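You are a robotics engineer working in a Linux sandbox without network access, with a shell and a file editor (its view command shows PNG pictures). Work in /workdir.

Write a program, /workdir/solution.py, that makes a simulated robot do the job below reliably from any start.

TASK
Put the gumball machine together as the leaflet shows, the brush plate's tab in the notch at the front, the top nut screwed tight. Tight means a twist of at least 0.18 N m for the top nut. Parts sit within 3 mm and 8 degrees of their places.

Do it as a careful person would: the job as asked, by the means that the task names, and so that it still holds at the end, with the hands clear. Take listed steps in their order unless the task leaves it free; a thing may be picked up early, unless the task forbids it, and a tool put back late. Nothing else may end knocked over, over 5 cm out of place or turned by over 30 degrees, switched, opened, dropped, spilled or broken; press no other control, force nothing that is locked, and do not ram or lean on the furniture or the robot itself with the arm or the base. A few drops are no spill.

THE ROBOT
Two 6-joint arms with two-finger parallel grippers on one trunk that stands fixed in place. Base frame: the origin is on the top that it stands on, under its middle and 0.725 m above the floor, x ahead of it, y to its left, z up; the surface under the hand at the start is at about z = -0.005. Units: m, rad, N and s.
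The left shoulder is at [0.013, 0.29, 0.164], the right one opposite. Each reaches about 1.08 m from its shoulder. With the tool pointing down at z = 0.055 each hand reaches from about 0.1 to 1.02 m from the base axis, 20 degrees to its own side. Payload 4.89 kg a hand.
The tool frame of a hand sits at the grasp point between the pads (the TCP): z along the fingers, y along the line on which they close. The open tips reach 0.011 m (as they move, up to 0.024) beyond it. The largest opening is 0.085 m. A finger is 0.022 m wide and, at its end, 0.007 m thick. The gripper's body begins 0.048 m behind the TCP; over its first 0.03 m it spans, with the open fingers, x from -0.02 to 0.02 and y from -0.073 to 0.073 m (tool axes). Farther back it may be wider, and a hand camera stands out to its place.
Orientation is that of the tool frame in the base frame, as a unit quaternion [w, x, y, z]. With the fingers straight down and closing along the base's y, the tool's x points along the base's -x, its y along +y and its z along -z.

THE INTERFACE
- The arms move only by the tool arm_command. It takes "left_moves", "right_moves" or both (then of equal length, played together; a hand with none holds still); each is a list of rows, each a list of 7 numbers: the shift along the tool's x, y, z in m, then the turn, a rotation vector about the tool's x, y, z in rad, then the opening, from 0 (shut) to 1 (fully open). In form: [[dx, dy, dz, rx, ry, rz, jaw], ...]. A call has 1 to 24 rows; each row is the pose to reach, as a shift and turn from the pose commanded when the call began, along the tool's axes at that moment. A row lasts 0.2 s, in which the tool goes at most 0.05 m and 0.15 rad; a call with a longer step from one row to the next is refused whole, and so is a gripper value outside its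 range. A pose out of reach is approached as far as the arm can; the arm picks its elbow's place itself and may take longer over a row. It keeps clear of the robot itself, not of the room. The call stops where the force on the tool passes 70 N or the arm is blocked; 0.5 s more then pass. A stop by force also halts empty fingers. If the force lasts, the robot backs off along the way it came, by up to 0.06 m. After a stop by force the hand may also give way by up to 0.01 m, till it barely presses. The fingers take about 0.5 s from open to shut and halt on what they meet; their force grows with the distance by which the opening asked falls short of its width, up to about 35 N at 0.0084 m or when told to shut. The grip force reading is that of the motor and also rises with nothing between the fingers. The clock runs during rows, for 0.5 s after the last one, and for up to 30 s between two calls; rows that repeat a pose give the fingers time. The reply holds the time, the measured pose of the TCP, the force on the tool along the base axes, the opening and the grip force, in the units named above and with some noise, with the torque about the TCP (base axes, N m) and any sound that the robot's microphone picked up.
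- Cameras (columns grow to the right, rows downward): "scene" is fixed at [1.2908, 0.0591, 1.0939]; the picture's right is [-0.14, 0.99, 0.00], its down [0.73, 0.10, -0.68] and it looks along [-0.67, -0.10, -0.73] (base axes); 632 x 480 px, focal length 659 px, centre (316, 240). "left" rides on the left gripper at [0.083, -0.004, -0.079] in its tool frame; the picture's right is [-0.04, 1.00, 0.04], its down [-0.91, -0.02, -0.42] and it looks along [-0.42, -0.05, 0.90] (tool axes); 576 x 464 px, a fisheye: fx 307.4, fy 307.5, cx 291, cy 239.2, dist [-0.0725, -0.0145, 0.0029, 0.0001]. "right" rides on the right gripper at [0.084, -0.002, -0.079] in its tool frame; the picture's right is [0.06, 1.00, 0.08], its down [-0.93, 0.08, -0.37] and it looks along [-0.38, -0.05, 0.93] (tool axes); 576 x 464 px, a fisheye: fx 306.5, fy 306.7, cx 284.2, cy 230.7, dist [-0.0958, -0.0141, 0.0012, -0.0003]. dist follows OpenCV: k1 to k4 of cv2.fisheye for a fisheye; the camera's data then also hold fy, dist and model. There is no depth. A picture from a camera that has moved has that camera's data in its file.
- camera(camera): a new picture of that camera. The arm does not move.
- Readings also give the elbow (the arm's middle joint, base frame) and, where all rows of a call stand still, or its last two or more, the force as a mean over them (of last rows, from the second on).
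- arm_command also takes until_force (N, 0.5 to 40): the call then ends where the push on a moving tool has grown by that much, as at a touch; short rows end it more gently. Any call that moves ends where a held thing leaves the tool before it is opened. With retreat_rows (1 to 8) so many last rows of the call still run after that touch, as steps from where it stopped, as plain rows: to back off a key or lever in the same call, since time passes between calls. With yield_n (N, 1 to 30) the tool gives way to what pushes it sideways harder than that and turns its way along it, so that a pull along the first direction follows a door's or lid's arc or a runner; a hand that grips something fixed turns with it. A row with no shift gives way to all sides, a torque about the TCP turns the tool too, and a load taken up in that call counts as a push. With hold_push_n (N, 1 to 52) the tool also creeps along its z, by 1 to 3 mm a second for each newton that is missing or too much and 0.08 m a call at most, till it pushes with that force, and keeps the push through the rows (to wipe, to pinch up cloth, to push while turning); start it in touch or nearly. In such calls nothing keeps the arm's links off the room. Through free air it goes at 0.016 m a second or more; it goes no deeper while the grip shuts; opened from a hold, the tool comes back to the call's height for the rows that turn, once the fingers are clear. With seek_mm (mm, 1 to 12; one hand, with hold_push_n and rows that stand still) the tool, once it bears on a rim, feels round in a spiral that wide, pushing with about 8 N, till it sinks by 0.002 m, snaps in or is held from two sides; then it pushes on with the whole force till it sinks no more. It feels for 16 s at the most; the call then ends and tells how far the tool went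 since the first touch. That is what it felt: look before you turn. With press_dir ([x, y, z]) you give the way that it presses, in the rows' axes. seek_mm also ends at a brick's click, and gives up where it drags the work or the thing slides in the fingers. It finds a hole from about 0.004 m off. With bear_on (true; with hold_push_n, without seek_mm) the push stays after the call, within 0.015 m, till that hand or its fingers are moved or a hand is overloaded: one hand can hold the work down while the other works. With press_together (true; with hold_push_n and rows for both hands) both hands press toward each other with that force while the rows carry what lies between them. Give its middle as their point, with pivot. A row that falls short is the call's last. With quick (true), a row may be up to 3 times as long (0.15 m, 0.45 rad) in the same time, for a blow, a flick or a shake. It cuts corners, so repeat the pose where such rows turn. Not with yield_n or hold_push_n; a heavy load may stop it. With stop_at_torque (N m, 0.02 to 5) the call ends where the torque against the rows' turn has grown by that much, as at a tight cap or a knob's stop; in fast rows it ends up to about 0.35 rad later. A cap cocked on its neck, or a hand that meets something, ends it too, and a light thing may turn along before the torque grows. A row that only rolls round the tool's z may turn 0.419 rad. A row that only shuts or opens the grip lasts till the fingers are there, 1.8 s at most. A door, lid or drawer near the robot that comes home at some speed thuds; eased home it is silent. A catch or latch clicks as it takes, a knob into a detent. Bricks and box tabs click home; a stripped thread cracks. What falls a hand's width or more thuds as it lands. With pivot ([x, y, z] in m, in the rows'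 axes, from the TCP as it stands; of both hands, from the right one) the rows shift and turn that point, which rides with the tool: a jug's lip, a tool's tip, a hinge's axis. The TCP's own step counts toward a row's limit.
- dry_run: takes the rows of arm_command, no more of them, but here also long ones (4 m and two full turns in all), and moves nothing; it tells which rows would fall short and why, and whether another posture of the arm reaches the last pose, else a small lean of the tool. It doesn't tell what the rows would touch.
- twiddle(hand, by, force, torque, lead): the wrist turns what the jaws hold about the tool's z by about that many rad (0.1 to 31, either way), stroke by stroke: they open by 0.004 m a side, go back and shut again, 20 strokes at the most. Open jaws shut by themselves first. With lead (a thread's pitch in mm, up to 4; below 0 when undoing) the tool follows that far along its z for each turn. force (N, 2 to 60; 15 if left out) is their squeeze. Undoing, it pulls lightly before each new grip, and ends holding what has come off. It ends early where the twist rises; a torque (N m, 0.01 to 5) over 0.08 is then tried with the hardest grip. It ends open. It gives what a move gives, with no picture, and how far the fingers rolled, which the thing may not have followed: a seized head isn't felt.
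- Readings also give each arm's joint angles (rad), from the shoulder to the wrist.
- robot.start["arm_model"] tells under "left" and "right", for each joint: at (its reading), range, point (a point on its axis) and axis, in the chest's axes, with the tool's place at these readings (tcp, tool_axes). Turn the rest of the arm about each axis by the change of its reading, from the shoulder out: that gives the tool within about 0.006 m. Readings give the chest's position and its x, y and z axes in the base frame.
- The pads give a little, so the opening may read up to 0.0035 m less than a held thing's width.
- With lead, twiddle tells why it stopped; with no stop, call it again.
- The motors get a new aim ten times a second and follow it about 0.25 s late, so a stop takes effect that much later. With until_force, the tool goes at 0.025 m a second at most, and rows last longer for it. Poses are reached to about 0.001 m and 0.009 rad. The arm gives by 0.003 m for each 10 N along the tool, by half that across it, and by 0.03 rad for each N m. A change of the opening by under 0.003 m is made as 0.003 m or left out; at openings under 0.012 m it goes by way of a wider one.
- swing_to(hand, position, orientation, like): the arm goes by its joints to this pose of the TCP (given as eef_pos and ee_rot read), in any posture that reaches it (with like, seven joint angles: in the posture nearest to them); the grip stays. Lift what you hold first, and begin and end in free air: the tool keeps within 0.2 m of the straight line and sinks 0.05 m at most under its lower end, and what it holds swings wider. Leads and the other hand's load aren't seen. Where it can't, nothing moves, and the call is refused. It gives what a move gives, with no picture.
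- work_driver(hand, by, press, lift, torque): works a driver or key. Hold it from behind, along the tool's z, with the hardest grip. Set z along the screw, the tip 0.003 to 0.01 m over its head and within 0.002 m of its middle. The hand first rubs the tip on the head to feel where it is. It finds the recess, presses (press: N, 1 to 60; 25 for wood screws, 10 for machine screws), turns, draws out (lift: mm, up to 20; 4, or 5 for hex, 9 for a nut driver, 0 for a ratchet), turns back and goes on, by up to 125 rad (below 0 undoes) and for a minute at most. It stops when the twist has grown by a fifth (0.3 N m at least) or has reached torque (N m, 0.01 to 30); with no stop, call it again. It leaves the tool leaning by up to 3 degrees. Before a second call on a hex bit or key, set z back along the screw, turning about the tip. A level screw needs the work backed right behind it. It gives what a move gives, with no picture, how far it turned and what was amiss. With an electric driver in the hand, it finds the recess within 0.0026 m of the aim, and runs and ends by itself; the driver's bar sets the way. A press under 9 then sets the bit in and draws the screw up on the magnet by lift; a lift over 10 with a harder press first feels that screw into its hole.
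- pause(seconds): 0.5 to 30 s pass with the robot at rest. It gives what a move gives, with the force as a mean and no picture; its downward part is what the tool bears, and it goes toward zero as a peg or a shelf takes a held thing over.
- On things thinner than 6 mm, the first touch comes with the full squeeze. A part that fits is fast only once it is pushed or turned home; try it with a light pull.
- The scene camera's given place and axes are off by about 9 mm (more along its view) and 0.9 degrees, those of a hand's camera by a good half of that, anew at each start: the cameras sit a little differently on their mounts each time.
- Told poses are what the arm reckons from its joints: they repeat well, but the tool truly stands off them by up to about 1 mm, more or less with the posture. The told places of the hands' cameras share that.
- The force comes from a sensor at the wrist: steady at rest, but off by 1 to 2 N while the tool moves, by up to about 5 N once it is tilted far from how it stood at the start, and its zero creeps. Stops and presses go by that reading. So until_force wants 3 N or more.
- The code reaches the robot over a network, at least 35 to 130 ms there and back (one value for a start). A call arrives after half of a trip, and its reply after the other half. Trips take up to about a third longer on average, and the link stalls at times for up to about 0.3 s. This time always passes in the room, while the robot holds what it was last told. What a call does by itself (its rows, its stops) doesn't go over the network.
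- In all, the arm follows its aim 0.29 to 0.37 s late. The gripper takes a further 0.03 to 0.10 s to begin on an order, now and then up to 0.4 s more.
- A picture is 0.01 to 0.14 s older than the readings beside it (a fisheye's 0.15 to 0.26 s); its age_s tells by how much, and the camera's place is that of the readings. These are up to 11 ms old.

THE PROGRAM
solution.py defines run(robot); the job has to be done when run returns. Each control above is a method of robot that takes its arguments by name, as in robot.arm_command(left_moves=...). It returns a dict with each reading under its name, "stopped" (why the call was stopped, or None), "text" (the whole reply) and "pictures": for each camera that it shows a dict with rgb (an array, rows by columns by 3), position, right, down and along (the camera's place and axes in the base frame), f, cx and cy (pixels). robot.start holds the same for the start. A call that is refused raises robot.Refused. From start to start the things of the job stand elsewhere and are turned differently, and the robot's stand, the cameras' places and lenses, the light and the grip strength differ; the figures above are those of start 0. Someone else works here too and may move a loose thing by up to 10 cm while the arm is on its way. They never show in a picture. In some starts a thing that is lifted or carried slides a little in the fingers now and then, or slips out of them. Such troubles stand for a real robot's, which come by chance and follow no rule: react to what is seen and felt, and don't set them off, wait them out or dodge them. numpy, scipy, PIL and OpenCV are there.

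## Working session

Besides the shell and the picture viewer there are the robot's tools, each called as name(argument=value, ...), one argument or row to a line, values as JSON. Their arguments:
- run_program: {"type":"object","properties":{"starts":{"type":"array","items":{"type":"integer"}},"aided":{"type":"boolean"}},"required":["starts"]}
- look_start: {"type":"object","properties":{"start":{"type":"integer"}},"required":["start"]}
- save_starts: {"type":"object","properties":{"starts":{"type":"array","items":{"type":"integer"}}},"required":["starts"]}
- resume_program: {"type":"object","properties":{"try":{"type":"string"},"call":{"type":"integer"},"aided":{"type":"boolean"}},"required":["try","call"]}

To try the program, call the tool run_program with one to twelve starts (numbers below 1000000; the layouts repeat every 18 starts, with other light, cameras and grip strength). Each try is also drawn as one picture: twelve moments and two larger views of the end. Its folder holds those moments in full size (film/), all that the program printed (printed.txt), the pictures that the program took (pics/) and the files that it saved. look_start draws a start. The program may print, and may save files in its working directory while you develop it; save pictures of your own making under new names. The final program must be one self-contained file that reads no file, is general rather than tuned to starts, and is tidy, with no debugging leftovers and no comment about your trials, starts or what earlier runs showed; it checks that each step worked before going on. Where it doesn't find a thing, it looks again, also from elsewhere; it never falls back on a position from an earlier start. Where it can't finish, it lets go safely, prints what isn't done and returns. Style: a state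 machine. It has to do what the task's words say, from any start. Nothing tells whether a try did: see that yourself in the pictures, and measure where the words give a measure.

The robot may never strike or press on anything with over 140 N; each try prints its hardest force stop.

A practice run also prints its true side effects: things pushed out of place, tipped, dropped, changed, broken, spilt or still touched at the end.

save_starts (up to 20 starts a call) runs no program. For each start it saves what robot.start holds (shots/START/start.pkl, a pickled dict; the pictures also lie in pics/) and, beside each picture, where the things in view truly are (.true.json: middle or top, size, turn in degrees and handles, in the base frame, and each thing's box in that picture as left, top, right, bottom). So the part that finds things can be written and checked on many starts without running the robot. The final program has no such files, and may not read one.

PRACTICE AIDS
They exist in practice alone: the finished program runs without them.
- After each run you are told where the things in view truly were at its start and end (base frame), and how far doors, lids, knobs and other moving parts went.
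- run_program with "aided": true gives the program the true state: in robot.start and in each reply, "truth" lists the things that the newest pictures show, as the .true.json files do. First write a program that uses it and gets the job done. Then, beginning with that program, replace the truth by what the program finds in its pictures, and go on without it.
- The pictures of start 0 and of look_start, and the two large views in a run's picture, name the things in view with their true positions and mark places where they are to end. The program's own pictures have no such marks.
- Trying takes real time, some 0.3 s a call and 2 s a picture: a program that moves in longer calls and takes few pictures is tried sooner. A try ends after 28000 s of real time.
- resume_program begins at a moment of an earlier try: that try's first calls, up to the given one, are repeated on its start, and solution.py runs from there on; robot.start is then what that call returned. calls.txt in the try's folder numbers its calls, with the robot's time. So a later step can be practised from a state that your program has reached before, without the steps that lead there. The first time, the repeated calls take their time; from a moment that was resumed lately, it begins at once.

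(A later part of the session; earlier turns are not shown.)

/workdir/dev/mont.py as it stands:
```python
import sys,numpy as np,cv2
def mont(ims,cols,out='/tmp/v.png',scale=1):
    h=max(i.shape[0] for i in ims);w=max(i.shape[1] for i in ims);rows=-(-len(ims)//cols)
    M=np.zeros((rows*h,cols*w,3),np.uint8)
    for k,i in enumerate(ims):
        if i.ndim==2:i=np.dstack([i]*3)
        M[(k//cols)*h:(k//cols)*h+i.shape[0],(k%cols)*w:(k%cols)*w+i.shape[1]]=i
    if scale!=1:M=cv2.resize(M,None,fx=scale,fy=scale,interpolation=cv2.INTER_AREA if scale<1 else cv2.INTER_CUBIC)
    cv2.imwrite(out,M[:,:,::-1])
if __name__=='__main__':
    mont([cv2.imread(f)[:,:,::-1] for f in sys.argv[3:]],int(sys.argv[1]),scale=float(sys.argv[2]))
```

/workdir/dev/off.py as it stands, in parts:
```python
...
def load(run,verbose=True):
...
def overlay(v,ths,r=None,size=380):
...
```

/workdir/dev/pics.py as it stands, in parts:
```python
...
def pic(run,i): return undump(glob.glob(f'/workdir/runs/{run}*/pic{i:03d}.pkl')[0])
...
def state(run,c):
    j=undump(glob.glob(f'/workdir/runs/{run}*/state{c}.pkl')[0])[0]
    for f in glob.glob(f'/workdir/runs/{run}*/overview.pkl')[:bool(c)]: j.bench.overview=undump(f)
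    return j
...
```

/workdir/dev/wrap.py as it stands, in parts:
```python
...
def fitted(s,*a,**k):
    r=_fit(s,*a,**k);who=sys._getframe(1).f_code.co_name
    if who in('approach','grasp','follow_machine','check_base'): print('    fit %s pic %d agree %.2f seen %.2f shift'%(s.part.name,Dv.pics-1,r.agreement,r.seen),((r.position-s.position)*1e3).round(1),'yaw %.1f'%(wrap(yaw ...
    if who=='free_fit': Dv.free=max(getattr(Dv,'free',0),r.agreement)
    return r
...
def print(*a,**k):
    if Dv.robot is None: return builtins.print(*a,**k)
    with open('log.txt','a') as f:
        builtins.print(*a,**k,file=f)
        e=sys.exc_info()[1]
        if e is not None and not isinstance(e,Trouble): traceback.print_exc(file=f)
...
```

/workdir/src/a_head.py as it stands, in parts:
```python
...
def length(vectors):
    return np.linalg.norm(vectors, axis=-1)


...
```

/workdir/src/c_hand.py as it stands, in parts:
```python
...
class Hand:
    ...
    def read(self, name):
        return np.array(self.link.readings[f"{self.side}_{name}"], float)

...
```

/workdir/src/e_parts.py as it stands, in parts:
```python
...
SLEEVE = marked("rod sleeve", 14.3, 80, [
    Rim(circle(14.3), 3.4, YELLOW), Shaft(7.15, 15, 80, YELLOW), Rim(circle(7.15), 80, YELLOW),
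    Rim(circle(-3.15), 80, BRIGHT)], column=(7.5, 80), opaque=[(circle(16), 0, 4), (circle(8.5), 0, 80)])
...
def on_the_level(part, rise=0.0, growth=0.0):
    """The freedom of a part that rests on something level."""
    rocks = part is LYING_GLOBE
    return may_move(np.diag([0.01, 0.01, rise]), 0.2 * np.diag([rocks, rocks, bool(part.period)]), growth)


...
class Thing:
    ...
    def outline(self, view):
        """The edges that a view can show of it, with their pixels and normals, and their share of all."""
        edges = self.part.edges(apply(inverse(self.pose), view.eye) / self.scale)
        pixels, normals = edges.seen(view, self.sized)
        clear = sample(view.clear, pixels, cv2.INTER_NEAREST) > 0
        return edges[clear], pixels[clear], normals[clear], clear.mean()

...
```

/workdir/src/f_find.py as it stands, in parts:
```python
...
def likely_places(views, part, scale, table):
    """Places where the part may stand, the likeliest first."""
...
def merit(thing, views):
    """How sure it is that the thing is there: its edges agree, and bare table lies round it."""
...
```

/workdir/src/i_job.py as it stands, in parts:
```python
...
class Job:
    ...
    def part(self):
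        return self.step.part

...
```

```bash
cd /workdir; cat dev/pics.py; ls runs/043_start133 | head -30; python - <<'E'
import sys; sys.argv=['x']
exec(open('dev/pics.py').read())
import glob
calls=sorted(int(f.split('state')[1][:-4]) for f in glob.glob('runs/043_start133/state*.pkl'))
print(calls)
j=state('043_start133',calls[5])
j=j[0] if isinstance(j,tuple) else j
print(j.bench.leaflets)
E
grep -n "^--- 3[0-5][0-9] " runs/043_start133/replies.txt | head -70
```

```text
exec(open('/workdir/dev/off.py').read())
exec(open('/workdir/dev/wrap.py').read())
def pic(run,i): return undump(glob.glob(f'/workdir/runs/{run}*/pic{i:03d}.pkl')[0])
def held(p): return replace(p['held'],pose=p['tool']@p['held'].pose)
def show(run,I,cols=3,scale=.8): mont([pic(run,i)['view'].rgb for i in I],cols,scale=scale)
if len(sys.argv)>2 and sys.argv[0].endswith('pics.py'):
    if os.path.exists('/tmp/v.png'): os.remove('/tmp/v.png')
    show(sys.argv[1],[int(a) for a in sys.argv[2:]])
def state(run,c):
    j=undump(glob.glob(f'/workdir/runs/{run}*/state{c}.pkl')[0])[0]
    for f in glob.glob(f'/workdir/runs/{run}*/overview.pkl')[:bool(c)]: j.bench.overview=undump(f)
    return j
def sideview(p,h=(60,110),r=70,res=.2,g=5,c=None):
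    v=p['view'];b=p['things'][BASE];s=p['scale'];c=b.position if c is None else c;a=azimuth(v.eye-c)
    return plane(dict(rgb=v.rgb),c,s*heading(a+np.pi/2),s*UP,(-r,r),h,res,.8,g,v.pixels)
def job_after_survey(run):
    j=state(run,0);b=j.bench;P=[];i=0
    while True:
        try: p=pic(run,i)
        except IndexError: return None
        if p['state']!='SURVEY': break
        P.append(p);i+=1
    f=glob.glob(f'/workdir/runs/{run}*')[0]+'/survey.pkl'
    if os.path.exists(f): L,b.leaflets=undump(f)
    else:
        L={}
        for h in b.hands:
            own=[q['view'] for q in P[:10] if q['side']==h.side];L[h.side]=own[0].lens
            for v in own: v.lens=own[0].lens
            calibrate_aim(own);calibrate_place(own,h.mount,h.read('width'));calibrate_colour(own)
        for q in P[10:]+[p]: L[q['side']]=q['view'].lens
    for q in P: q['view'].lens=L[q['side']];q['view'].clear=q['view'].unblocked()
    b.overview=[q['view'] for q in P];b.things,b.scale,b.table=p['things'],p['scale'],p['table'];b.link.readings=P[-1]['readings'];b.handled=set()
    if not os.path.exists(f): b.leaflets=[replace(l,table=b.table) for l in find_leaflets(b.overview[:10])];dump((L,b.leaflets),f)
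    return j
RUNS18=["042_start126",'037_start37','042_start128','037_start39','041_start58','042_start131','037_start42']+['041_start%d'%i for i in (79,80,81,82)]+['042_start137']+['041_start%d'%i for i in range(84,90)]
calls.txt
film
film.png
log.txt
overview.pkl
pic000.pkl
pic001.pkl
pic002.pkl
pic003.pkl
pic004.pkl
pic005.pkl
pic006.pkl
pic007.pkl
pic008.pkl
pic009.pkl
pic010.pkl
pic011.pkl
pic012.pkl
pic013.pkl
pic014.pkl
pic015.pkl
pic016.pkl
pic017.pkl
pic018.pkl
pic019.pkl
pic020.pkl
pic021.pkl
pic022.pkl
pic023.pkl
pic024.pkl
[0, 31, 36, 50, 58, 60, 64, 65, 72, 83, 87, 91, 93, 100, 108, 113, 127, 173, 182, 186, 190, 192, 199, 207, 212, 220, 227, 232, 246, 268, 272, 276, 278, 285, 296, 355, 364, 369, 373, 374, 382, 392, 415, 417, 419, 424, 437, 439, 441, 446, 454, 456, 458, 463, 471, 473, 475, 480, 488, 490, 492, 497, 505, 507, 509, 514]
[Leaflet(x=np.float64(-0.13957624897525223), y=np.float64(0.16273378165584365), facing=np.float64(5.71623224109249), width=np.float64(0.4121652669409369), table=np.float64(-0.005472021856304785))]
4724:--- 300 camera {'camera': 'left'}
4726:--- 301 arm_command {}
4749:--- 302 arm_command {}
4770:--- 303 arm_command {}
4793:--- 304 camera {'camera': 'right'}
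4795:--- 305 arm_command {}
4818:--- 306 arm_command {}
4841:--- 307 camera {'camera': 'right'}
4843:--- 308 arm_command {}
4866:--- 309 arm_command {}
4889:--- 310 camera {'camera': 'left'}
4891:--- 311 arm_command {}
4914:--- 312 arm_command {}
4937:--- 313 arm_command {}
4961:--- 314 camera {'camera': 'left'}
4963:--- 315 arm_command {}
4987:--- 316 arm_command {}
5011:--- 317 camera {'camera': 'left'}
5013:--- 318 arm_command {}
5037:--- 319 camera {'camera': 'left'}
5039:--- 320 arm_command {}
5064:--- 321 camera {'camera': 'left'}
5066:--- 322 arm_command {}
5090:--- 323 camera {'camera': 'left'}
5092:--- 324 arm_command {}
5116:--- 325 camera {'camera': 'left'}
5118:--- 326 arm_command {}
5140:--- 327 arm_command {}
5164:--- 328 arm_command {}
5186:--- 329 arm_command {}
5210:--- 330 camera {'camera': 'right'}
5212:--- 331 arm_command {}
5234:--- 332 arm_command {}
5258:--- 333 arm_command {}
5282:--- 334 camera {'camera': 'left'}
5284:--- 335 arm_command {}
5308:--- 336 camera {'camera': 'right'}
5310:--- 337 arm_command {}
5332:--- 338 arm_command {}
5356:--- 339 camera {'camera': 'left'}
5358:--- 340 arm_command {}
5382:--- 341 camera {'camera': 'left'}
5384:--- 342 arm_command {}
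5408:--- 343 camera {'camera': 'right'}
5410:--- 344 arm_command {}
5434:--- 345 camera {'camera': 'left'}
5436:--- 346 arm_command {}
5460:--- 347 arm_command {}
5483:--- 348 arm_command {}
5507:--- 349 arm_command {}
5530:--- 350 arm_command {}
5554:--- 351 camera {'camera': 'right'}
5556:--- 352 arm_command {}
5580:--- 353 camera {'camera': 'right'}
5582:--- 354 arm_command {}
5606:--- 355 camera {'camera': 'right'}
5608:--- 356 arm_command {}
5632:--- 357 camera {'camera': 'right'}
5634:--- 358 arm_command {}
5658:--- 359 arm_command {}
```

```bash
cd /workdir; ls shots | head -40 | tr '\n' ' '; python - <<'E'
import json,glob,numpy as np
for s in range(18):
    T={}
    for f in glob.glob(f'shots/{s}/**/*.true.json',recursive=True):
        d=json.load(open(f))
        L=d if isinstance(d,list) else d.get('things',d)
        for t in L: T[t['name']]=t
    if not T: continue
    b=np.array(T['gumball machine base']['centre']) if 'gumball machine base' in T else np.zeros(3)
    own=('brush plate','gumball','gasket','globe','sleeve','top nut','dispensing','wheel')
    print(s,'base',b[:2].round(2),[(n[:18],np.round(t['centre'][:2],2).tolist(),round(t['foot_top_z'][1],2),round(float(np.linalg.norm(np.array(t['centre'][:2])-b[:2])),2)) for n,t in T.items() if t['foot_top_z'][1]>0.06 and 'base' not in n])
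E
```

```text
0 1 10 1000 11 12 13 14 15 16 17 18 19 2 22 25 26 3 30 32 33 34 4 43 44 48 5 51 52 6 61 62 66 69 7 70 8 9 0 base [ 0.32 -0.14] [('rod sleeve', [0.24, -0.24], 0.08, 0.13), ('globe', [0.17, 0.18], 0.11, 0.35), ('leaflet', [0.36, -0.51], 0.25, 0.37)]
1 base [ 0.34 -0.17] [('rod sleeve', [0.5, -0.22], 0.08, 0.16), ('globe', [0.18, 0.13], 0.12, 0.34), ('leaflet', [0.34, -0.6], 0.24, 0.43)]
2 base [ 0.38 -0.19] [('rod sleeve', [0.52, -0.04], 0.09, 0.2), ('globe', [0.16, 0.07], 0.12, 0.33), ('leaflet', [0.36, -0.57], 0.26, 0.39)]
3 base [ 0.37 -0.19] [('rod sleeve', [0.36, -0.32], 0.08, 0.13), ('globe', [0.15, 0.09], 0.11, 0.35), ('leaflet', [0.33, -0.61], 0.25, 0.42)]
4 base [ 0.63 -0.25] [('rod sleeve', [0.5, -0.26], 0.08, 0.14), ('globe', [0.54, 0.04], 0.12, 0.31)]
5 base [ 0.39 -0.16] [('rod sleeve', [0.54, 0.02], 0.08, 0.23), ('globe', [0.15, 0.11], 0.11, 0.36), ('leaflet', [0.38, -0.55], 0.28, 0.4)]
6 base [ 0.62 -0.18] [('rod sleeve', [0.78, -0.09], 0.07, 0.18), ('globe', [0.67, 0.16], 0.11, 0.34), ('leaflet', [0.29, -0.4], 0.25, 0.4)]
7 base [0. 0.] [('rod sleeve', [0.38, -0.01], 0.07, 0.38), ('globe', [0.57, 0.22], 0.11, 0.61), ('leaflet', [0.55, 0.86], 0.25, 1.02)]
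8 base [0.26 0.48] [('globe', [0.16, 0.15], 0.11, 0.34), ('leaflet', [0.59, -0.25], 0.25, 0.8)]
9 base [ 0.41 -0.21] [('rod sleeve', [0.53, -0.5], 0.08, 0.31), ('globe', [0.2, 0.05], 0.12, 0.33), ('leaflet', [0.39, -0.55], 0.25, 0.34)]
10 base [ 0.62 -0.16] [('rod sleeve', [0.42, -0.48], 0.09, 0.38), ('globe', [0.74, 0.17], 0.13, 0.35), ('leaflet', [0.27, -0.42], 0.27, 0.43)]
11 base [ 0.6  -0.25] [('rod sleeve', [0.68, -0.45], 0.09, 0.21), ('globe', [0.62, 0.09], 0.12, 0.34), ('leaflet', [0.29, -0.44], 0.27, 0.36)]
12 base [0.27 0.3 ] [('rod sleeve', [0.36, 0.41], 0.08, 0.13), ('globe', [0.2, -0.02], 0.12, 0.34), ('leaflet', [0.56, 0.6], 0.28, 0.41)]
13 base [ 0.65 -0.08] [('rod sleeve', [0.82, -0.34], 0.08, 0.31), ('globe', [0.63, 0.24], 0.11, 0.32), ('leaflet', [0.4, -0.4], 0.27, 0.41)]
14 base [ 0.32 -0.21] [('rod sleeve', [0.26, -0.39], 0.08, 0.19), ('globe', [0.18, 0.11], 0.12, 0.35), ('leaflet', [0.27, -0.65], 0.27, 0.44)]
15 base [0. 0.] [('rod sleeve', [0.3, 0.56], 0.08, 0.63), ('globe', [0.28, 0.1], 0.12, 0.3)]
16 base [0. 0.] [('rod sleeve', [0.37, -0.21], 0.07, 0.42), ('globe', [0.45, 0.36], 0.11, 0.58)]
17 base [ 0.62 -0.27] [('rod sleeve', [0.79, -0.34], 0.08, 0.19), ('globe', [0.74, 0.02], 0.11, 0.32), ('leaflet', [0.3, -0.44], 0.25, 0.36)]
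```

```bash
cd /workdir; rm -f /tmp/v.png; python - <<'E'
import cv2,glob,numpy as np
ims=[]
for s in range(18):
    f=[x for x in glob.glob(f'shots/{s}/pics/*scene*.png')][0]
    im=cv2.resize(cv2.imread(f),None,fx=.55,fy=.55,interpolation=cv2.INTER_AREA)
    cv2.putText(im,str(s),(5,20),0,.7,(0,0,255),2);ims.append(im)
ims+=[ims[0]*0]*2
cv2.imwrite('/tmp/v.png',np.vstack([np.hstack(ims[i:i+5]) for i in range(0,20,5)]))
E
```

```text
(no output)
```

View /tmp/v.png

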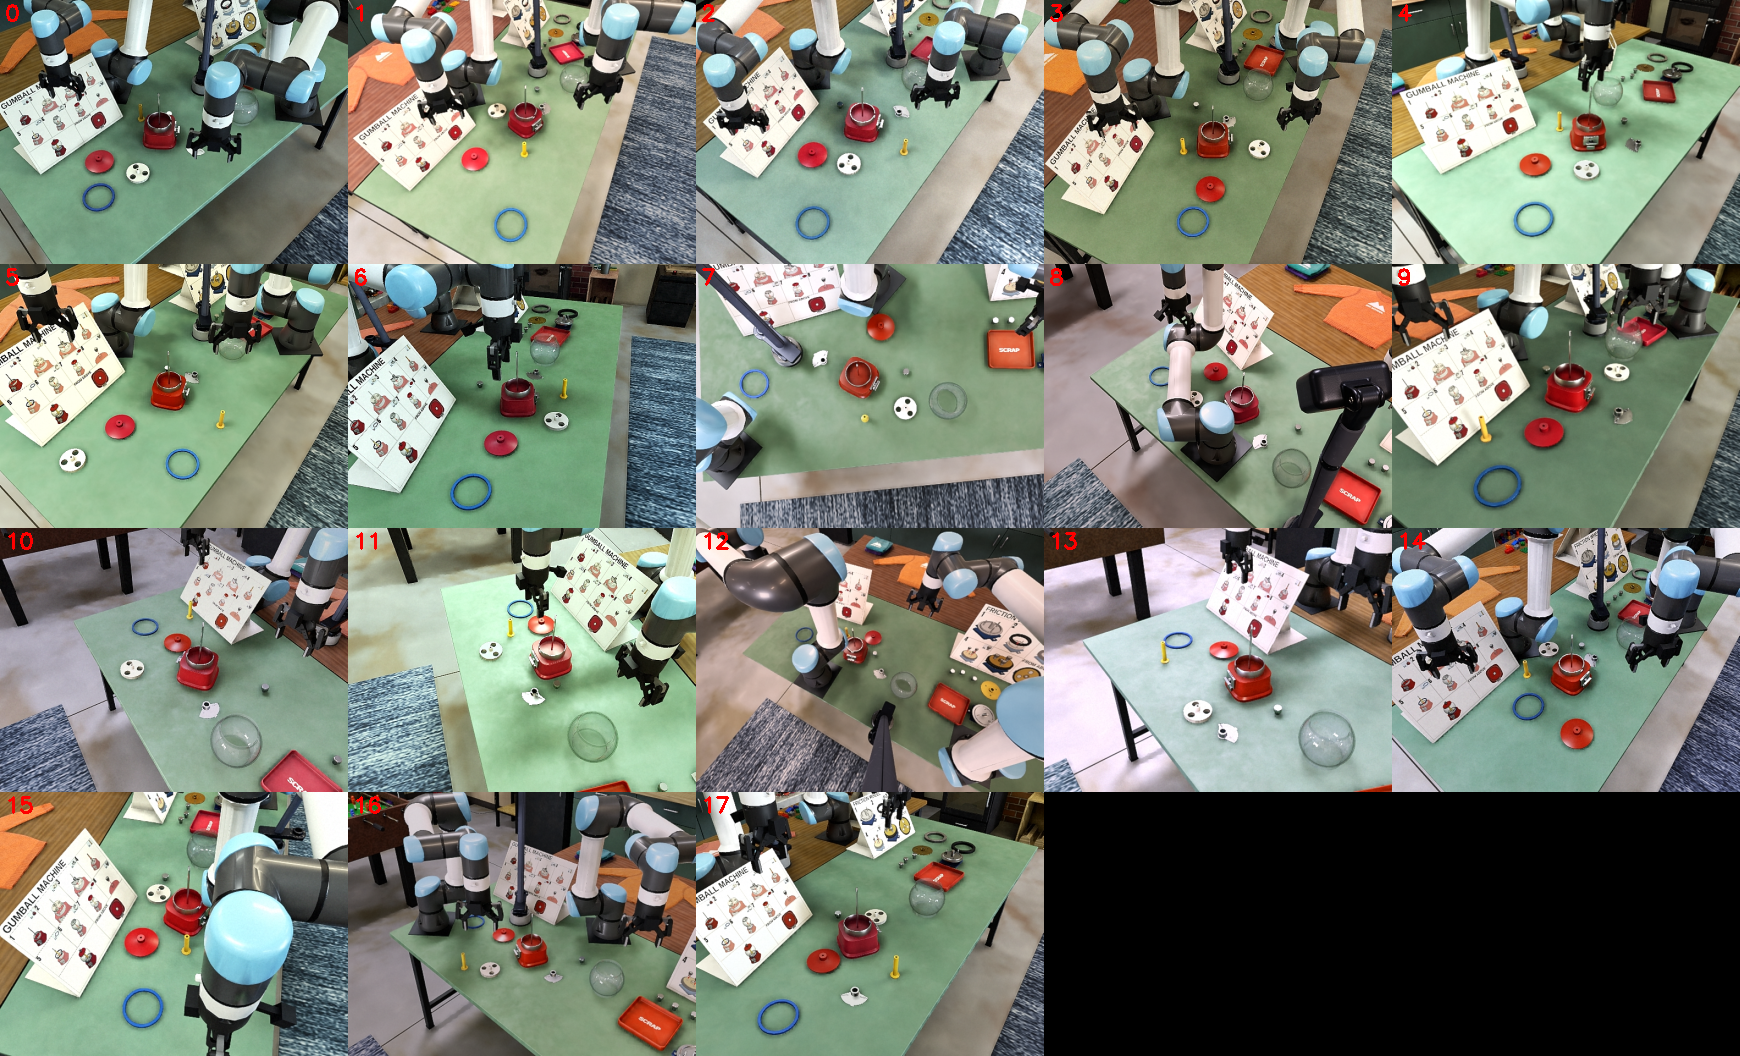

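```bash
cd /workdir; cat dev/ed.py; cat dev/off.py; sed -n '/^class Thing/,$p' src/e_parts.py; grep -n "find " runs/043_start133/log.txt | sed -n 1,40p | cut -c1-200
```

```text
def edit(f,*pairs):
    s=open('/workdir/src/'+f).read()
    for a,b in pairs:
        assert s.count(a)==1,(f,a,s.count(a))
        s=s.replace(a,b)
    open('/workdir/src/'+f,'w').write(s)
def between(f,a,b,new):
    s=open('/workdir/src/'+f).read();i=s.index(a);j=s.index(b,i) if b else len(s)
    open('/workdir/src/'+f,'w').write(s[:i]+new+s[j:])
import pickle,sys,glob,time,os;sys.path.insert(0,'/workdir/dev')
from mont import *
for f in sorted(glob.glob('/workdir/src/*.py')): exec(compile(open(f).read(),f,'exec'))
np.set_printoptions(precision=4,suppress=True,linewidth=170)
def toolpose(p,h=None):
    r=p['readings'];h=h or p['cam'];return frame(r[h+'_eef_pos'],Rotation.from_quat(np.roll(r[h+'_ee_rot'],-1)).as_matrix())
def load(run,verbose=True):
    D=pickle.load(open(glob.glob(f'/workdir/runs/{run}*/log.pkl')[0],'rb'))
    D['lens']={c:Lens(p) for c,p in D['start']['pictures'].items() if c!='scene'}
    D['V']=[View(p,D['lens'][p['cam']]) if p['cam']!='scene' else None for p in D['log']]
    for cam in('left','right'):
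        I=[i for i,p in enumerate(D['log']) if p['cam']==cam and p['tag'] in('start','around')];V=[D['V'][i] for i in I]
        for v in V: v.clear[cv2.blur(v.rgb.max(2),(5,5))<35]=0
        n=calibrate_aim(V);m=calibrate_place(V,inverse(toolpose(D['log'][I[0]]))@V[0].told,D['log'][I[1]]['readings'][cam+'_width'])
        c=V[0].lens.correction
        if verbose: print(cam,n,m,c[:3,3]*1e3,rotation_vector(c[:3,:3])/DEG)
    return D
from cam0 import plane
def side(D,i,c,ur,vr,res,g=5,gam=.8):
    v=D['V'][i];c=np.array(c,float);a=azimuth(v.eye-c)
    print(i,'elev %.0f dist %.3f'%(np.degrees(np.arcsin(unit(v.eye-c)[2])),length(v.eye-c)))
    return plane(D['log'][i],c,heading(a+np.pi/2),UP,ur,vr,res,gam,g,v.pixels)
def top(D,i,c,a,r,res,g=5,gam=.8):
    return plane(D['log'][i],c,heading(np.array(a)),heading(np.array(a+np.pi/2)),(-r,r),(-r,r),res,gam,g,D['V'][i].pixels)
def crop(v,c,r,K):
    u=v.pixels(np.array(c));return cv2.resize(cv2.getRectSubPix(v.rgb,(2*r,2*r),tuple(map(float,np.rint(u)+.5))),None,fx=K,fy=K,interpolation=cv2.INTER_CUBIC)
def cached(run):
    """load with calibration cached"""
    d=glob.glob(f'/workdir/runs/{run}*/log.pkl')[0];f=d.replace('log.pkl','cal.pkl')
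    if not os.path.exists(f):
        D=load(run);pickle.dump({c:l.correction for c,l in D['lens'].items()},open(f,'wb'));return D
    D=pickle.load(open(d,'rb'));D['lens']={c:Lens(p) for c,p in D['start']['pictures'].items() if c!='scene'}
    for c,m in pickle.load(open(f,'rb')).items():
        if c!='scene': D['lens'][c].correction=m
    D['V']=[View(p,D['lens'][p['cam']]) if p['cam']!='scene' else None for p in D['log']];return D
AROUND=[os.path.basename(d) for d in sorted(glob.glob('/workdir/runs/009_*')+glob.glob('/workdir/runs/010_*'))]
import json,re
TRUTH=json.load(open('/workdir/dev/truth.json'))
def truth(run): return TRUTH[str(int(re.search(r'start(\d+)',glob.glob(f'/workdir/runs/{run}*')[0])[1])%18)]
def true_scale(run): return truth(run)['globe']['size'][0]/.134
def plot(x,Y,title='',step=2,w=300,h=200):
    im=np.full((h,w,3),255,np.uint8);Y=np.reshape(Y,(len(x),-1));lo,hi=Y.min(),Y.max();X=lambda x_:(x_-x[0])/(x[-1]-x[0])*(w-10)+5
    for t in np.arange(np.ceil(x[0]/step)*step,x[-1],step): cv2.line(im,(int(X(t)),14),(int(X(t)),h-12),(215,215,215));cv2.putText(im,'%g'%t,(int(X(t))-7,h-2),0,.33,(0,0,0))
    for j in range(Y.shape[1]): cv2.polylines(im,[np.c_[X(x),h-14-(Y[:,j]-lo)/(hi-lo+1e-9)*(h-30)].astype(np.int32)],False,[(255,0,0),(0,160,0),(0,0,255),(0,0,0)][j%4],1,cv2.LINE_AA)
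    cv2.putText(im,f'{title} [{lo:.0f},{hi:.0f}]',(4,11),0,.4,(0,0,0));return im
NAMES={'candy wheel':WHEEL,'brush plate':PLATE,'rod sleeve':SLEEVE,'gasket':GASKET,'globe':GLOBE,'gumball machine lid':LID,'top nut':NUT,'gumball machine base':BASE}
def true_thing(run,name):
    t=truth(run)[name];k=true_scale(run);a=(t['yaw']-90)*DEG;c=np.array(t['centre'])-{'brush plate':.0165,'gumball machine base':.0063}.get(name,0)*k*heading(np.array(a));c[2]=t['foot_top_z'][0]
    return Thing(NAMES[name],upright(c,a),k)
class FakeLink: pass
def masked(run):
    D=cached(run);R=FakeLink();R.start=D['start'];B=Bench(R)
    for h in B.hands: h.lens=D['lens'][h.side]
    for i,p in enumerate(D['log']):
        B.link.readings=p['readings']
        if p['cam']!='scene': D['V'][i]=B.view(B.hands[p['cam']=='right'],p)
    for c in('left','right'): calibrate_colour([v for p,v in zip(D['log'],D['V']) if p['cam']==c and p['tag'] in('start','around')])
    D['HV']=[v for p,v in zip(D['log'],D['V']) if p['cam']!='scene' and p['tag'] in('start','around')];D['B']=B;return D
def overlay(v,ths,r=None,size=380):
    ths=ths if isinstance(ths,list) else [ths];P=np.concatenate([t.outline(v)[1] for t in ths]);c=np.rint((P.min(0)+P.max(0))/2) if len(P) else np.array([288,232]);r=r or (int(np.ptp(P,axis=0).max()/2+8) if len(P) else 200);K=size/(2*r)
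    im=cv2.resize(cv2.getRectSubPix(v.rgb,(2*r,2*r),tuple(map(float,c+.5))),(size,size),interpolation=cv2.INTER_CUBIC)
    for t in ths:
        e,px,nr,_=t.outline(v)
        if not len(px): continue
        fo,st=nearest_edges(v,px,nr,e.shades,1.5)
        for p,s in zip(px,st): cv2.circle(im,tuple(np.rint(((p-c-.5+r)*K-.5)*8).astype(int).tolist()),8,(0,255,255) if s>3 else (255,0,255),-1,cv2.LINE_AA,3)
    return im
class Thing:
    """A part somewhere. seen tells how many of its outlines were in sight, agreement their share on edges."""
    part: Part
    pose: np.ndarray
    scale: float
    seen: float = 0.0
    agreement: float = 0.0

    @property
    def position(self):
        return self.pose[:3, 3]

    @property
    def sized(self):
        return self.pose @ np.diag([self.scale] * 3 + [1])

    @property
    def middle(self):
        return self.point(self.part.height / 2)

    def point(self, height):
        return apply(self.sized, height * MM * UP)

    def balls(self):
        """Balls (x, y, z, radius) that cover it."""
        radius, half = self.part.radius, self.part.height / 2
        size = max(min(radius, half), 15)
        centres = (max(half, size) * UP + max(radius - size, 0) * heading(all_round(8))
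                   + max(half - size, 0) * np.outer(np.linspace(-1, 1, 8), UP))
        return at_height(apply(self.sized, MM * centres), 1.2 * size * self.scale * MM)

    def post(self):
        """An upright cylinder (x, y, radius, top) that covers it."""
        x, y, z = self.middle
        return x, y, self.part.radius * self.scale * MM, z + self.part.middle_height * self.scale * MM

    def solids(self):
        """Corners of convex bodies that cover what can't be seen through."""
        return [apply(self.sized, MM * np.concatenate([at_height(contour, height) for height in heights]))
                for contour, *heights in self.part.opaque]

    def outline(self, view):
        """The edges that a view can show of it, with their pixels and normals, and their share of all."""
        edges = self.part.edges(apply(inverse(self.pose), view.eye) / self.scale)
        pixels, normals = edges.seen(view, self.sized)
        clear = sample(view.clear, pixels, cv2.INTER_NEAREST) > 0
        return edges[clear], pixels[clear], normals[clear], clear.mean()

    def promise(self, views, reach):
        """How much of an edge its outline finds when it is shifted within reach."""
        total = 0.0
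        for view in views:
            edges, pixels, normals, share = self.outline(view)
            if share > 0.3:
                pixels += best_shift(view, pixels, normals, edges.shades, self.in_pixels(view, reach))
                total += np.sqrt(np.clip(edge_strength(view, pixels, normals, edges.shades), 0, 40)).mean()
        return total

    def in_pixels(self, view, size):
        return np.ceil(size * view.lens.focal[0] / length(view.eye - self.middle))

    def judged(self, views):
        """The thing with its agreement: edges count where they lie on the outline and run along it."""
        seen = agreed = 0.0
        for view in views:
            edges, pixels, normals, share = self.outline(view)
            if share > 0.3:
                found, strength = nearest_edges(view, pixels, normals, edges.shades, 1.5)
                across = np.abs(edge_strength(view, found, normals @ QUARTER_TURN, edges.shades))
                seen += share
                agreed += share * np.mean(np.clip((strength - 1.5 * across - 1) / 3, 0, 1))
        return replace(self, seen=seen, agreement=agreed / (seen + 1e-9))

    def fitted(self, views, freedom, reach, pivot=None):
        """The thing moved onto the edges that the views show within reach of its outline.

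        Each row of freedom is a way in which it may move, and about how far: a shift (3 numbers),
        a turn about the pivot (3) and a growth (1).
        """
        pivot = frame(self.middle if pivot is None else pivot)
        freedom = freedom[length(freedom) > 0]
        free = unit(freedom)

        def moved(values):
            change = values @ free
            return replace(self, pose=pivot @ small_pose(change) @ inverse(pivot) @ self.pose,
                           scale=self.scale + change[6])

        def misses(values):
            sized = moved(values).sized
            return np.concatenate([np.sum((view.pixels(apply(sized, points)) - found) * normals, -1)
                                   for view, points, found, normals in matches] + [[]])

        values = np.zeros(len(free))
        for leap, step, tolerance in ((reach, 3, 2.0), (0, 3, 1.0), (0, 2, 0.6), (0, 2, 0.4)):
            thing, matches = moved(values), []
            for view in views:
                edges, pixels, normals, share = thing.outline(view)
                if share > 0.3:
                    if leap:
                        pixels += best_shift(view, pixels, normals, edges.shades, thing.in_pixels(view, leap))
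                    found, strength = nearest_edges(view, pixels, normals, edges.shades, step)
                    matches.append((view, *(array[strength > 2] for array in (edges.points, found, normals))))
            values = least_squares(misses, values, length(freedom), tolerance, 2)
        return moved(values).judged(views)
14:    find rod sleeve pic 18 ('0.83', 95.3, array([ 0.3297, -0.0293,  0.0052]), array([-0.9827, -0.1603, -0.0924]), 'true-est [ 0.  1. -1.] tall -36 yaw -168')
15:    find rod sleeve pic 18 ('0.83', 95.3, array([ 0.3297, -0.0293,  0.0052]), array([-0.9827, -0.1603, -0.0924]), 'true-est [ 0.  1. -1.] tall -36 yaw -168')
16:    find rod sleeve pic 20 ('0.84', 95.3, array([ 0.33  , -0.0288,  0.0052]), array([-0.9822, -0.1634, -0.0924]), 'true-est [-0.  1. -1.] tall -36 yaw -168')
29:    find rod sleeve pic 24 False
30:    find rod sleeve pic 24 False
31:    find rod sleeve pic 25 ('0.81', 95.3, array([ 0.3652, -0.0763,  0.0052]), array([-0.9955, -0.0197, -0.0924]), 'true-est [ 1.  0. -1.] tall -36 yaw -168')
32:    find rod sleeve pic 27 ('0.78', 95.3, array([ 0.366 , -0.0763,  0.0052]), array([-0.9956, -0.0178, -0.0924]), 'true-est [-0.  0. -1.] tall -36 yaw -168')
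46:    find rod sleeve pic 32 ('0.79', 0.0, array([ 0.3652, -0.077 ,  0.0342]), array([0., 0., 1.]), 'true-est [ 1.  1. -0.] tall -0')
47:    find rod sleeve pic 32 ('0.79', 0.0, array([ 0.3652, -0.077 ,  0.0342]), array([0., 0., 1.]), 'true-est [ 1.  1. -0.] tall -0')
48:    find rod sleeve pic 34 ('0.88', 0.0, array([ 0.3655, -0.0762,  0.0342]), array([0., 0., 1.]), 'true-est [ 1.  0. -0.] tall -0')
61:    find rod sleeve pic 40 ('0.71', 95.3, array([ 0.2893, -0.1079,  0.0052]), array([-0.8112,  0.5775, -0.0924]), 'true-est [ 1.  1. -1.] tall -36 yaw 177')
62:    find rod sleeve pic 40 ('0.71', 95.3, array([ 0.2893, -0.1079,  0.0052]), array([-0.8112,  0.5775, -0.0924]), 'true-est [ 1.  1. -1.] tall -36 yaw 177')
63:    find rod sleeve pic 42 False
64:    find rod sleeve pic 42 False
65:    find rod sleeve pic 43 False
66:    find rod sleeve pic 44 False
67:    find rod sleeve pic 45 False
68:    find rod sleeve pic 46 False
69:    find rod sleeve pic 47 False
70:    find rod sleeve pic 48 False
71:    find rod sleeve pic 49 False
72:    find rod sleeve pic 50 False
73:    find rod sleeve pic 51 False
74:    find rod sleeve pic 52 False
75:    find rod sleeve pic 53 False
76:    find rod sleeve pic 54 False
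77:    find rod sleeve pic 55 False
78:    find rod sleeve pic 56 False
79:    find rod sleeve pic 57 False
84:    find rod sleeve pic 59 ('0.76', 95.3, array([ 0.29  , -0.1079,  0.0052]), array([-0.8084,  0.5813, -0.0924]), 'true-est [-0.  1. -1.] tall -36 yaw 178')
85:    find rod sleeve pic 59 ('0.76', 95.3, array([ 0.29  , -0.1079,  0.0052]), array([-0.8084,  0.5813, -0.0924]), 'true-est [-0.  1. -1.] tall -36 yaw 178')
86:    find rod sleeve pic 61 ('0.83', 95.3, array([ 0.29  , -0.1079,  0.0052]), array([-0.8082,  0.5817, -0.0924]), 'true-est [-0.  1. -1.] tall -36 yaw 178')
100:    find rod sleeve pic 66 ('0.85', 0.0, array([ 0.2897, -0.1071,  0.0342]), array([0., 0., 1.]), 'true-est [ 0.  1. -0.] tall -0')
101:    find rod sleeve pic 66 ('0.85', 0.0, array([ 0.2897, -0.1071,  0.0342]), array([0., 0., 1.]), 'true-est [ 0.  1. -0.] tall -0')
102:    find rod sleeve pic 68 ('0.86', 0.0, array([ 0.2896, -0.1067,  0.0342]), array([0., 0., 1.]), 'true-est [ 0.  1. -0.] tall -0')
128:    find top nut pic 79 False
129:    find top nut pic 79 False
130:    find top nut pic 80 False
131:    find top nut pic 81 False
132:    find top nut pic 82 ('0.88', 180, array([0.4674, 0.4297, 0.0062]), array([ 0.,  0., -1.]), 'true-est [ 1.  1. -0.] tall -0')
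```

```bash
cd /workdir; sed -n '1,/^class Thing/p' src/e_parts.py
```

```text
# ---------------------------------------------------------------------------------------------
# The parts' outlines, and their fit to pictures
#
# Sizes here are in mm, for a machine of scale 1; the true scale is found at each start. A part's
# frame lies on its axis at its foot, with z up and x toward the front (notch, tab).
# ---------------------------------------------------------------------------------------------

def circle(radius, squareness=2):
    """A contour round the axis; a radius below zero makes it that of a hole."""
    ring = heading(np.sign(radius) * np.linspace(0, 2 * np.pi, int(np.clip(abs(radius) * 2.5, 25, 73))))[:, :2]
    return abs(radius) * ring / np.linalg.norm(ring, squareness, axis=1, keepdims=True)


def polyline(*corners, step=3):
    legs = [np.linspace(first, last, int(length(np.subtract(last, first)) / step) + 2)[:-1]
            for first, last in zip(corners, corners[1:])]
    return np.concatenate(legs + [corners[-1:]])


def arc(radius, first, last):
    return radius * heading(np.linspace(first, last, int((last - first) / 4) + 2) * DEG)[:, :2]


def at_height(contour, height):
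    return np.column_stack([contour, np.full(len(contour), height)])


@dataclass
class Rim:
    """A level edge, by its contour with the material on the left."""
    contour: np.ndarray
    height: float
    shade: tuple

    def edges(self, eye):
        corners = MM * at_height(self.contour, self.height)
        along = unit(np.diff(corners, axis=0))
        return Edges((corners[1:] + corners[:-1]) / 2, along, np.cross(along, UP), self.shade)

    def support(self, normals):
        """Where planes with these normals touch the rim, if it is round."""
        radius = length(self.contour[0]) * np.sign(self.contour[1, 1])
        return MM * (radius * unit(normals * [1, 1, 0]) + self.height * UP)


@dataclass
class Lip(Rim):
    """The rim at the upper (end 1) or lower (end -1) end of a glass tube, where it borders on less glass."""
    end: int

    def edges(self, eye):
        edges = super().edges(eye)
        sight = eye - edges.points
        return edges[self.end * sight[:, 2] * np.sum(sight * edges.outward, -1) < 0]


@dataclass
class Shaft:
    """The two flanks of a cylinder on the axis."""
    radius: float
    bottom: float
    top: float
    shade: tuple

    def edges(self, eye):
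        count = int((self.top - self.bottom) * length(unit(eye - self.top * MM * UP)[:2]) / 2)
        spread = np.arccos(min(self.radius * MM / (length(eye[:2]) + 1e-9), 1))
        return joined([straight_edge(MM * (self.radius * side + self.bottom * UP),
                                     MM * (self.radius * side + self.top * UP), side, self.shade, count)
                       for side in heading(azimuth(eye) + np.array([-spread, spread]))])


@dataclass
class Gleam(Shaft):
    """The patch on a lying chrome cylinder that mirrors the room and not the table; top is its free end."""
    spread: float

    def edges(self, eye):
        sides = -heading(azimuth(-eye) / 2 + np.linspace(-1, 1, int(self.radius * self.spread)) * self.spread)
        ends, around = MM * (self.radius * sides + np.outer((self.bottom, self.top), UP)[:, None]), np.cross(UP, sides)
        return joined([Edges(ends[1], around, np.sign(self.top - self.bottom) * UP, self.shade),
                       straight_edge(*ends[:, 0], -around[0], self.shade, 6),
                       straight_edge(*ends[:, -1], around[-1], self.shade, 6)])


@dataclass
class Hull:
    """The silhouette of a convex body, by its corners."""
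    corners: np.ndarray
    shade: tuple
    step: float = 5

    def edges(self, eye):
        corners = MM * self.corners
        axes = np.linalg.svd((corners.mean(0) - eye)[None])[2]
        rays = (corners - eye) @ axes.T
        order = cv2.convexHull(np.float32(rays[:, 1:] / rays[:, :1]), returnPoints=False)[:, 0]
        sides = corners[np.roll(order, -1)] - corners[order]
        ends = np.cumsum(length(sides))
        way = np.arange(0, ends[-1], self.step * MM)
        side = np.searchsorted(ends, way)
        along = unit(sides[side])
        points = (corners[order] + sides)[side] - (ends[side] - way)[:, None] * along
        outward = np.cross(along, unit(points - eye))
        return Edges(points, along, outward * np.sign(outward @ (eye - corners.mean(0)))[:, None], self.shade)


@dataclass
class Ball:
    """A sphere on the axis, of which only a belt is there."""
    radius: float
    middle: float
    belt: float
    shade: tuple

    def edges(self, eye):
        centre, radius = self.middle * MM * UP, self.radius * MM
        toward, share = unit(eye - centre), min(radius / length(eye - centre), 1)
        ring = heading(all_round(120))[:, :2] @ np.linalg.svd(toward[None])[2][1:]
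        outward = share * toward + np.sqrt(1 - share ** 2) * ring
        edges = Edges(centre + radius * outward, np.cross(toward, ring), outward, self.shade)
        return edges[np.abs(outward[:, 2]) * self.radius < self.belt / 2]

    def support(self, normals):
        return MM * (self.middle * UP + self.radius * normals)


@dataclass(eq=False)
class Part:
    """A part's looks.

    mark is the round feature by which it is found; column (radius, top) hides the features behind it;
    it looks the same every period degrees (0: it is round); opaque lists prisms that can't be seen
    through; details are features that show only from close by. A part that has fallen over has looks
    of its own: its axis then leans by tip degrees, and its middle is at the height lying.
    """
    name: str
    radius: float
    height: float
    features: list
    mark: object
    column: tuple = (0, 0)
    period: int = 0
    opaque: list = ()
    details: list = ()
    tip: float = 0.0
    lying: float = 0.0

    @property
    def middle_height(self):
        return self.lying or self.height / 2

    def edges(self, eye):
        close = length(eye - self.height * MM * UP) < 0.21
        edges = joined([feature.edges(eye) for feature in [*self.features, *self.details * int(close)]])
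        (radius, top), sight = np.array(self.column) * MM, eye - edges.points
        nearest = -np.sum(edges.points[:, :2] * sight[:, :2], -1) / (length(sight[:, :2]) ** 2 + 1e-12)
        share = np.minimum(nearest, (top - edges.points[:, 2]) / np.maximum(sight[:, 2], 1e-6))
        behind = (share > 0) & (length((edges.points + share[:, None] * sight)[:, :2]) < radius)
        return edges[~behind | (length(edges.points[:, :2]) < radius + 0.5 * MM)]


def drum(radius, bottom, top, shade, step):
    return Hull(np.concatenate([at_height(circle(radius), height) for height in (bottom, top)]), shade, step)


def marked(name, radius, height, features, **more):
    return Part(name, radius, height, features, features[0], **more)


WHEEL = marked("candy wheel", 41.3, 27.2, [
    Rim(circle(41.3), 11.3, WHITE), Rim(circle(-3.3), 27.2, BRIGHT),
    *(Rim(circle(-10.6) + 26.3 * out[:2], 11.3, WHITE) for out in heading(all_round(3)))], period=120,
    opaque=[(circle(43)[::3], 0, 12)])
PLATE = Part("brush plate", 45.3, 16.9, [
    Rim(circle(-8.25), 16.9, BRIGHT), Rim(circle(12), 16.9, ANY),
    Rim(arc(41.2, -73, -8), 1.8, ANY), Rim(arc(41.2, 8, 73), 1.8, ANY),
    Rim(polyline((41.5, -4.5), (45.2, -4.5), (45.2, 4.5), (41.5, 4.5), step=1.5), 1.8, ANY),
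    Rim(polyline((10.6, 39.8), (-2.5, 13.5), step=2), 1.8, ANY),
    Rim(polyline((-2.5, -13.5), (10.6, -39.8), step=2), 1.8, ANY)],
    Rim(circle(41.2), 1.8, NOT_GREEN), column=(12.2, 16.9), period=360,
    opaque=[(np.concatenate([arc(47, -78, 78)[::3], circle(14)[::3]]), 0, 4), (circle(13.5), 0, 17)])
SLEEVE = marked("rod sleeve", 14.3, 80, [
    Rim(circle(14.3), 3.4, YELLOW), Shaft(7.15, 15, 80, YELLOW), Rim(circle(7.15), 80, YELLOW),
    Rim(circle(-3.15), 80, BRIGHT)], column=(7.5, 80), opaque=[(circle(16), 0, 4), (circle(8.5), 0, 80)])
GASKET = marked("gasket", 54.4, 7.4, [Rim(circle(54.4), 6.6, BLUE), Rim(circle(-46.2), 6.6, BLUE)],
                opaque=[(np.concatenate([circle(56)[at:at + 7:3], circle(45)[at:at + 7:3]]), 0, 7.4)
                        for at in range(0, 72, 6)])
GLOBE = Part("globe", 67, 115, [Ball(63.9, 57.6, 84, DARK_LINE)], Ball(66.7, 57.6, 84, SHADOW),
             details=[Rim(circle(-46.5), 115, NOT_GREEN), Rim(circle(49.8), 115, NOT_GREEN),
                      Rim(circle(47.5), 6.5, DARK_LINE)])
LID = marked("lid", 52.7, 31, [Rim(circle(52.7), 9, RED), Rim(circle(-3.2), 31, BRIGHT)],
             opaque=[(circle(54.5)[::3], 4, 10)])
NUT = Part("top nut", 12, 23.6, [Rim(circle(11.05), 23.5, ANY)], Rim(circle(11.05), 23.5, NOT_GREEN),
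           opaque=[(circle(13), 0, 24)])
BODY = np.concatenate([at_height(circle(65.6, 3.8), 1), at_height(circle(65.6, 3.8), 8),
                       at_height(circle(58.3, 4.1), 68.3)])
BASE = Part("base", 82, 227, [Rim(circle(43.95), 93.3, PALE_LINE), Shaft(2.8, 150, 227, ANY),
                              Rim(circle(2.45), 226.5, ANY), Hull(BODY, RED)], Rim(circle(42.3), 93.3, RED), period=90)

LYING_GLOBE = Part("globe", 76, 115,
                   GLOBE.features + [Lip(circle(49.5), 57.6 + 57.1 * end, GLASS, end) for end in (1, -1)],
                   Ball(66.7, 66.7, 84, SHADOW), period=180, tip=90, lying=66.7)
LYING_SLEEVE = Part("rod sleeve", 43, 80, [drum(7.15, 3.4, 80, YELLOW, 4), drum(14.3, 0, 3.4, YELLOW, 2)],
                    Ball(7.15, 10.8, 14, YELLOW), period=360, tip=95.3, lying=10.8)
LYING_NUT = Part("top nut", 17, 23.6, [Gleam(11.5, 11, 23.6, NOT_GREEN, 1.2), Gleam(7.4, 11, 0, NOT_GREEN, 0.75)],
                 Ball(10, 12, 20, NOT_GREEN), period=360, tip=90, lying=12)
UPTURNED_NUT = Part("top nut", 12, 23.6, [Rim(circle(7.4), 0, ANY), Rim(circle(-3), 0, BRIGHT)],
                    Rim(circle(11.3), 12.6, NOT_GREEN), tip=180, lying=11.8)
FALLEN = {GLOBE: [LYING_GLOBE], SLEEVE: [LYING_SLEEVE], NUT: [LYING_NUT, UPTURNED_NUT]}


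def may_move(shifts=(), turns=(), growth=0.0):
    """The freedom of a fit, from vectors along which the thing may shift and about which it may turn."""
    return np.array([(*shift, 0, 0, 0, 0) for shift in shifts] + [(0, 0, 0, *turn, 0) for turn in turns]
                    + [(0, 0, 0, 0, 0, 0, growth)])


def on_the_level(part, rise=0.0, growth=0.0):
    """The freedom of a part that rests on something level."""
    rocks = part is LYING_GLOBE
    return may_move(np.diag([0.01, 0.01, rise]), 0.2 * np.diag([rocks, rocks, bool(part.period)]), growth)


@dataclass
class Thing:
```

```bash
cd /workdir; rm -f /tmp/v.png; python - <<'E'
import sys; sys.argv=['x']
exec(open('dev/pics.py').read())
ims=[]
for run,i in (('043_start133',41),('043_start135',36),('043_start135',55),('043_start146',19),('043_start146',38)):
    P=[pic(run,i),pic(run,i+1)];V=[p['view'] for p in P];t=P[0]['things'][SLEEVE];s,tb=P[0]['scale'],P[0]['table']
    f=t.fitted(V,on_the_level(t.part),0.005)
    L=likely_places(V,t.part,s,tb);d=length((L-t.middle)[:,:2])
    print(run,i,t.part.tip,'refit %.2f merit %.2f'%(f.agreement,merit(f,V)),(f.middle-t.middle).round(4),'peaks',(d[:10]*1e3).round(0),[round(t.outline(v)[3],2) for v in V])
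    ims+=[overlay(v,f,r=70,size=280) for v in V]
mont(ims,5,scale=1)
E
```

```text
043_start133 41 95.3 refit 0.83 merit 0.83 [0.0014 0.0002 0.    ] peaks [ 16. 151. 255. 147. 259. 594. 239. 366. 445. 541.] [np.float64(1.0), np.float64(1.0)]
043_start135 36 95.3 refit 0.75 merit 0.75 [ 0.0004 -0.0004  0.    ] peaks [ 23. 328. 133.  96. 310. 241. 226.] [np.float64(1.0), np.float64(1.0)]
043_start135 55 95.3 refit 0.77 merit 0.77 [0.0005 0.0002 0.    ] peaks [ 20. 217. 135. 117. 397. 223. 329. 324.] [np.float64(1.0), np.float64(1.0)]
043_start146 19 95.3 refit 0.79 merit 0.79 [-0.0005 -0.001   0.    ] peaks [ 14.  85. 296. 381. 368. 205.] [np.float64(1.0), np.float64(1.0)]
043_start146 38 95.3 refit 0.71 merit 0.71 [-0.0004  0.0007  0.    ] peaks [ 13.  80. 383. 739. 209. 515. 259. 596. 199. 343.] [np.float64(1.0), np.float64(1.0)]
```

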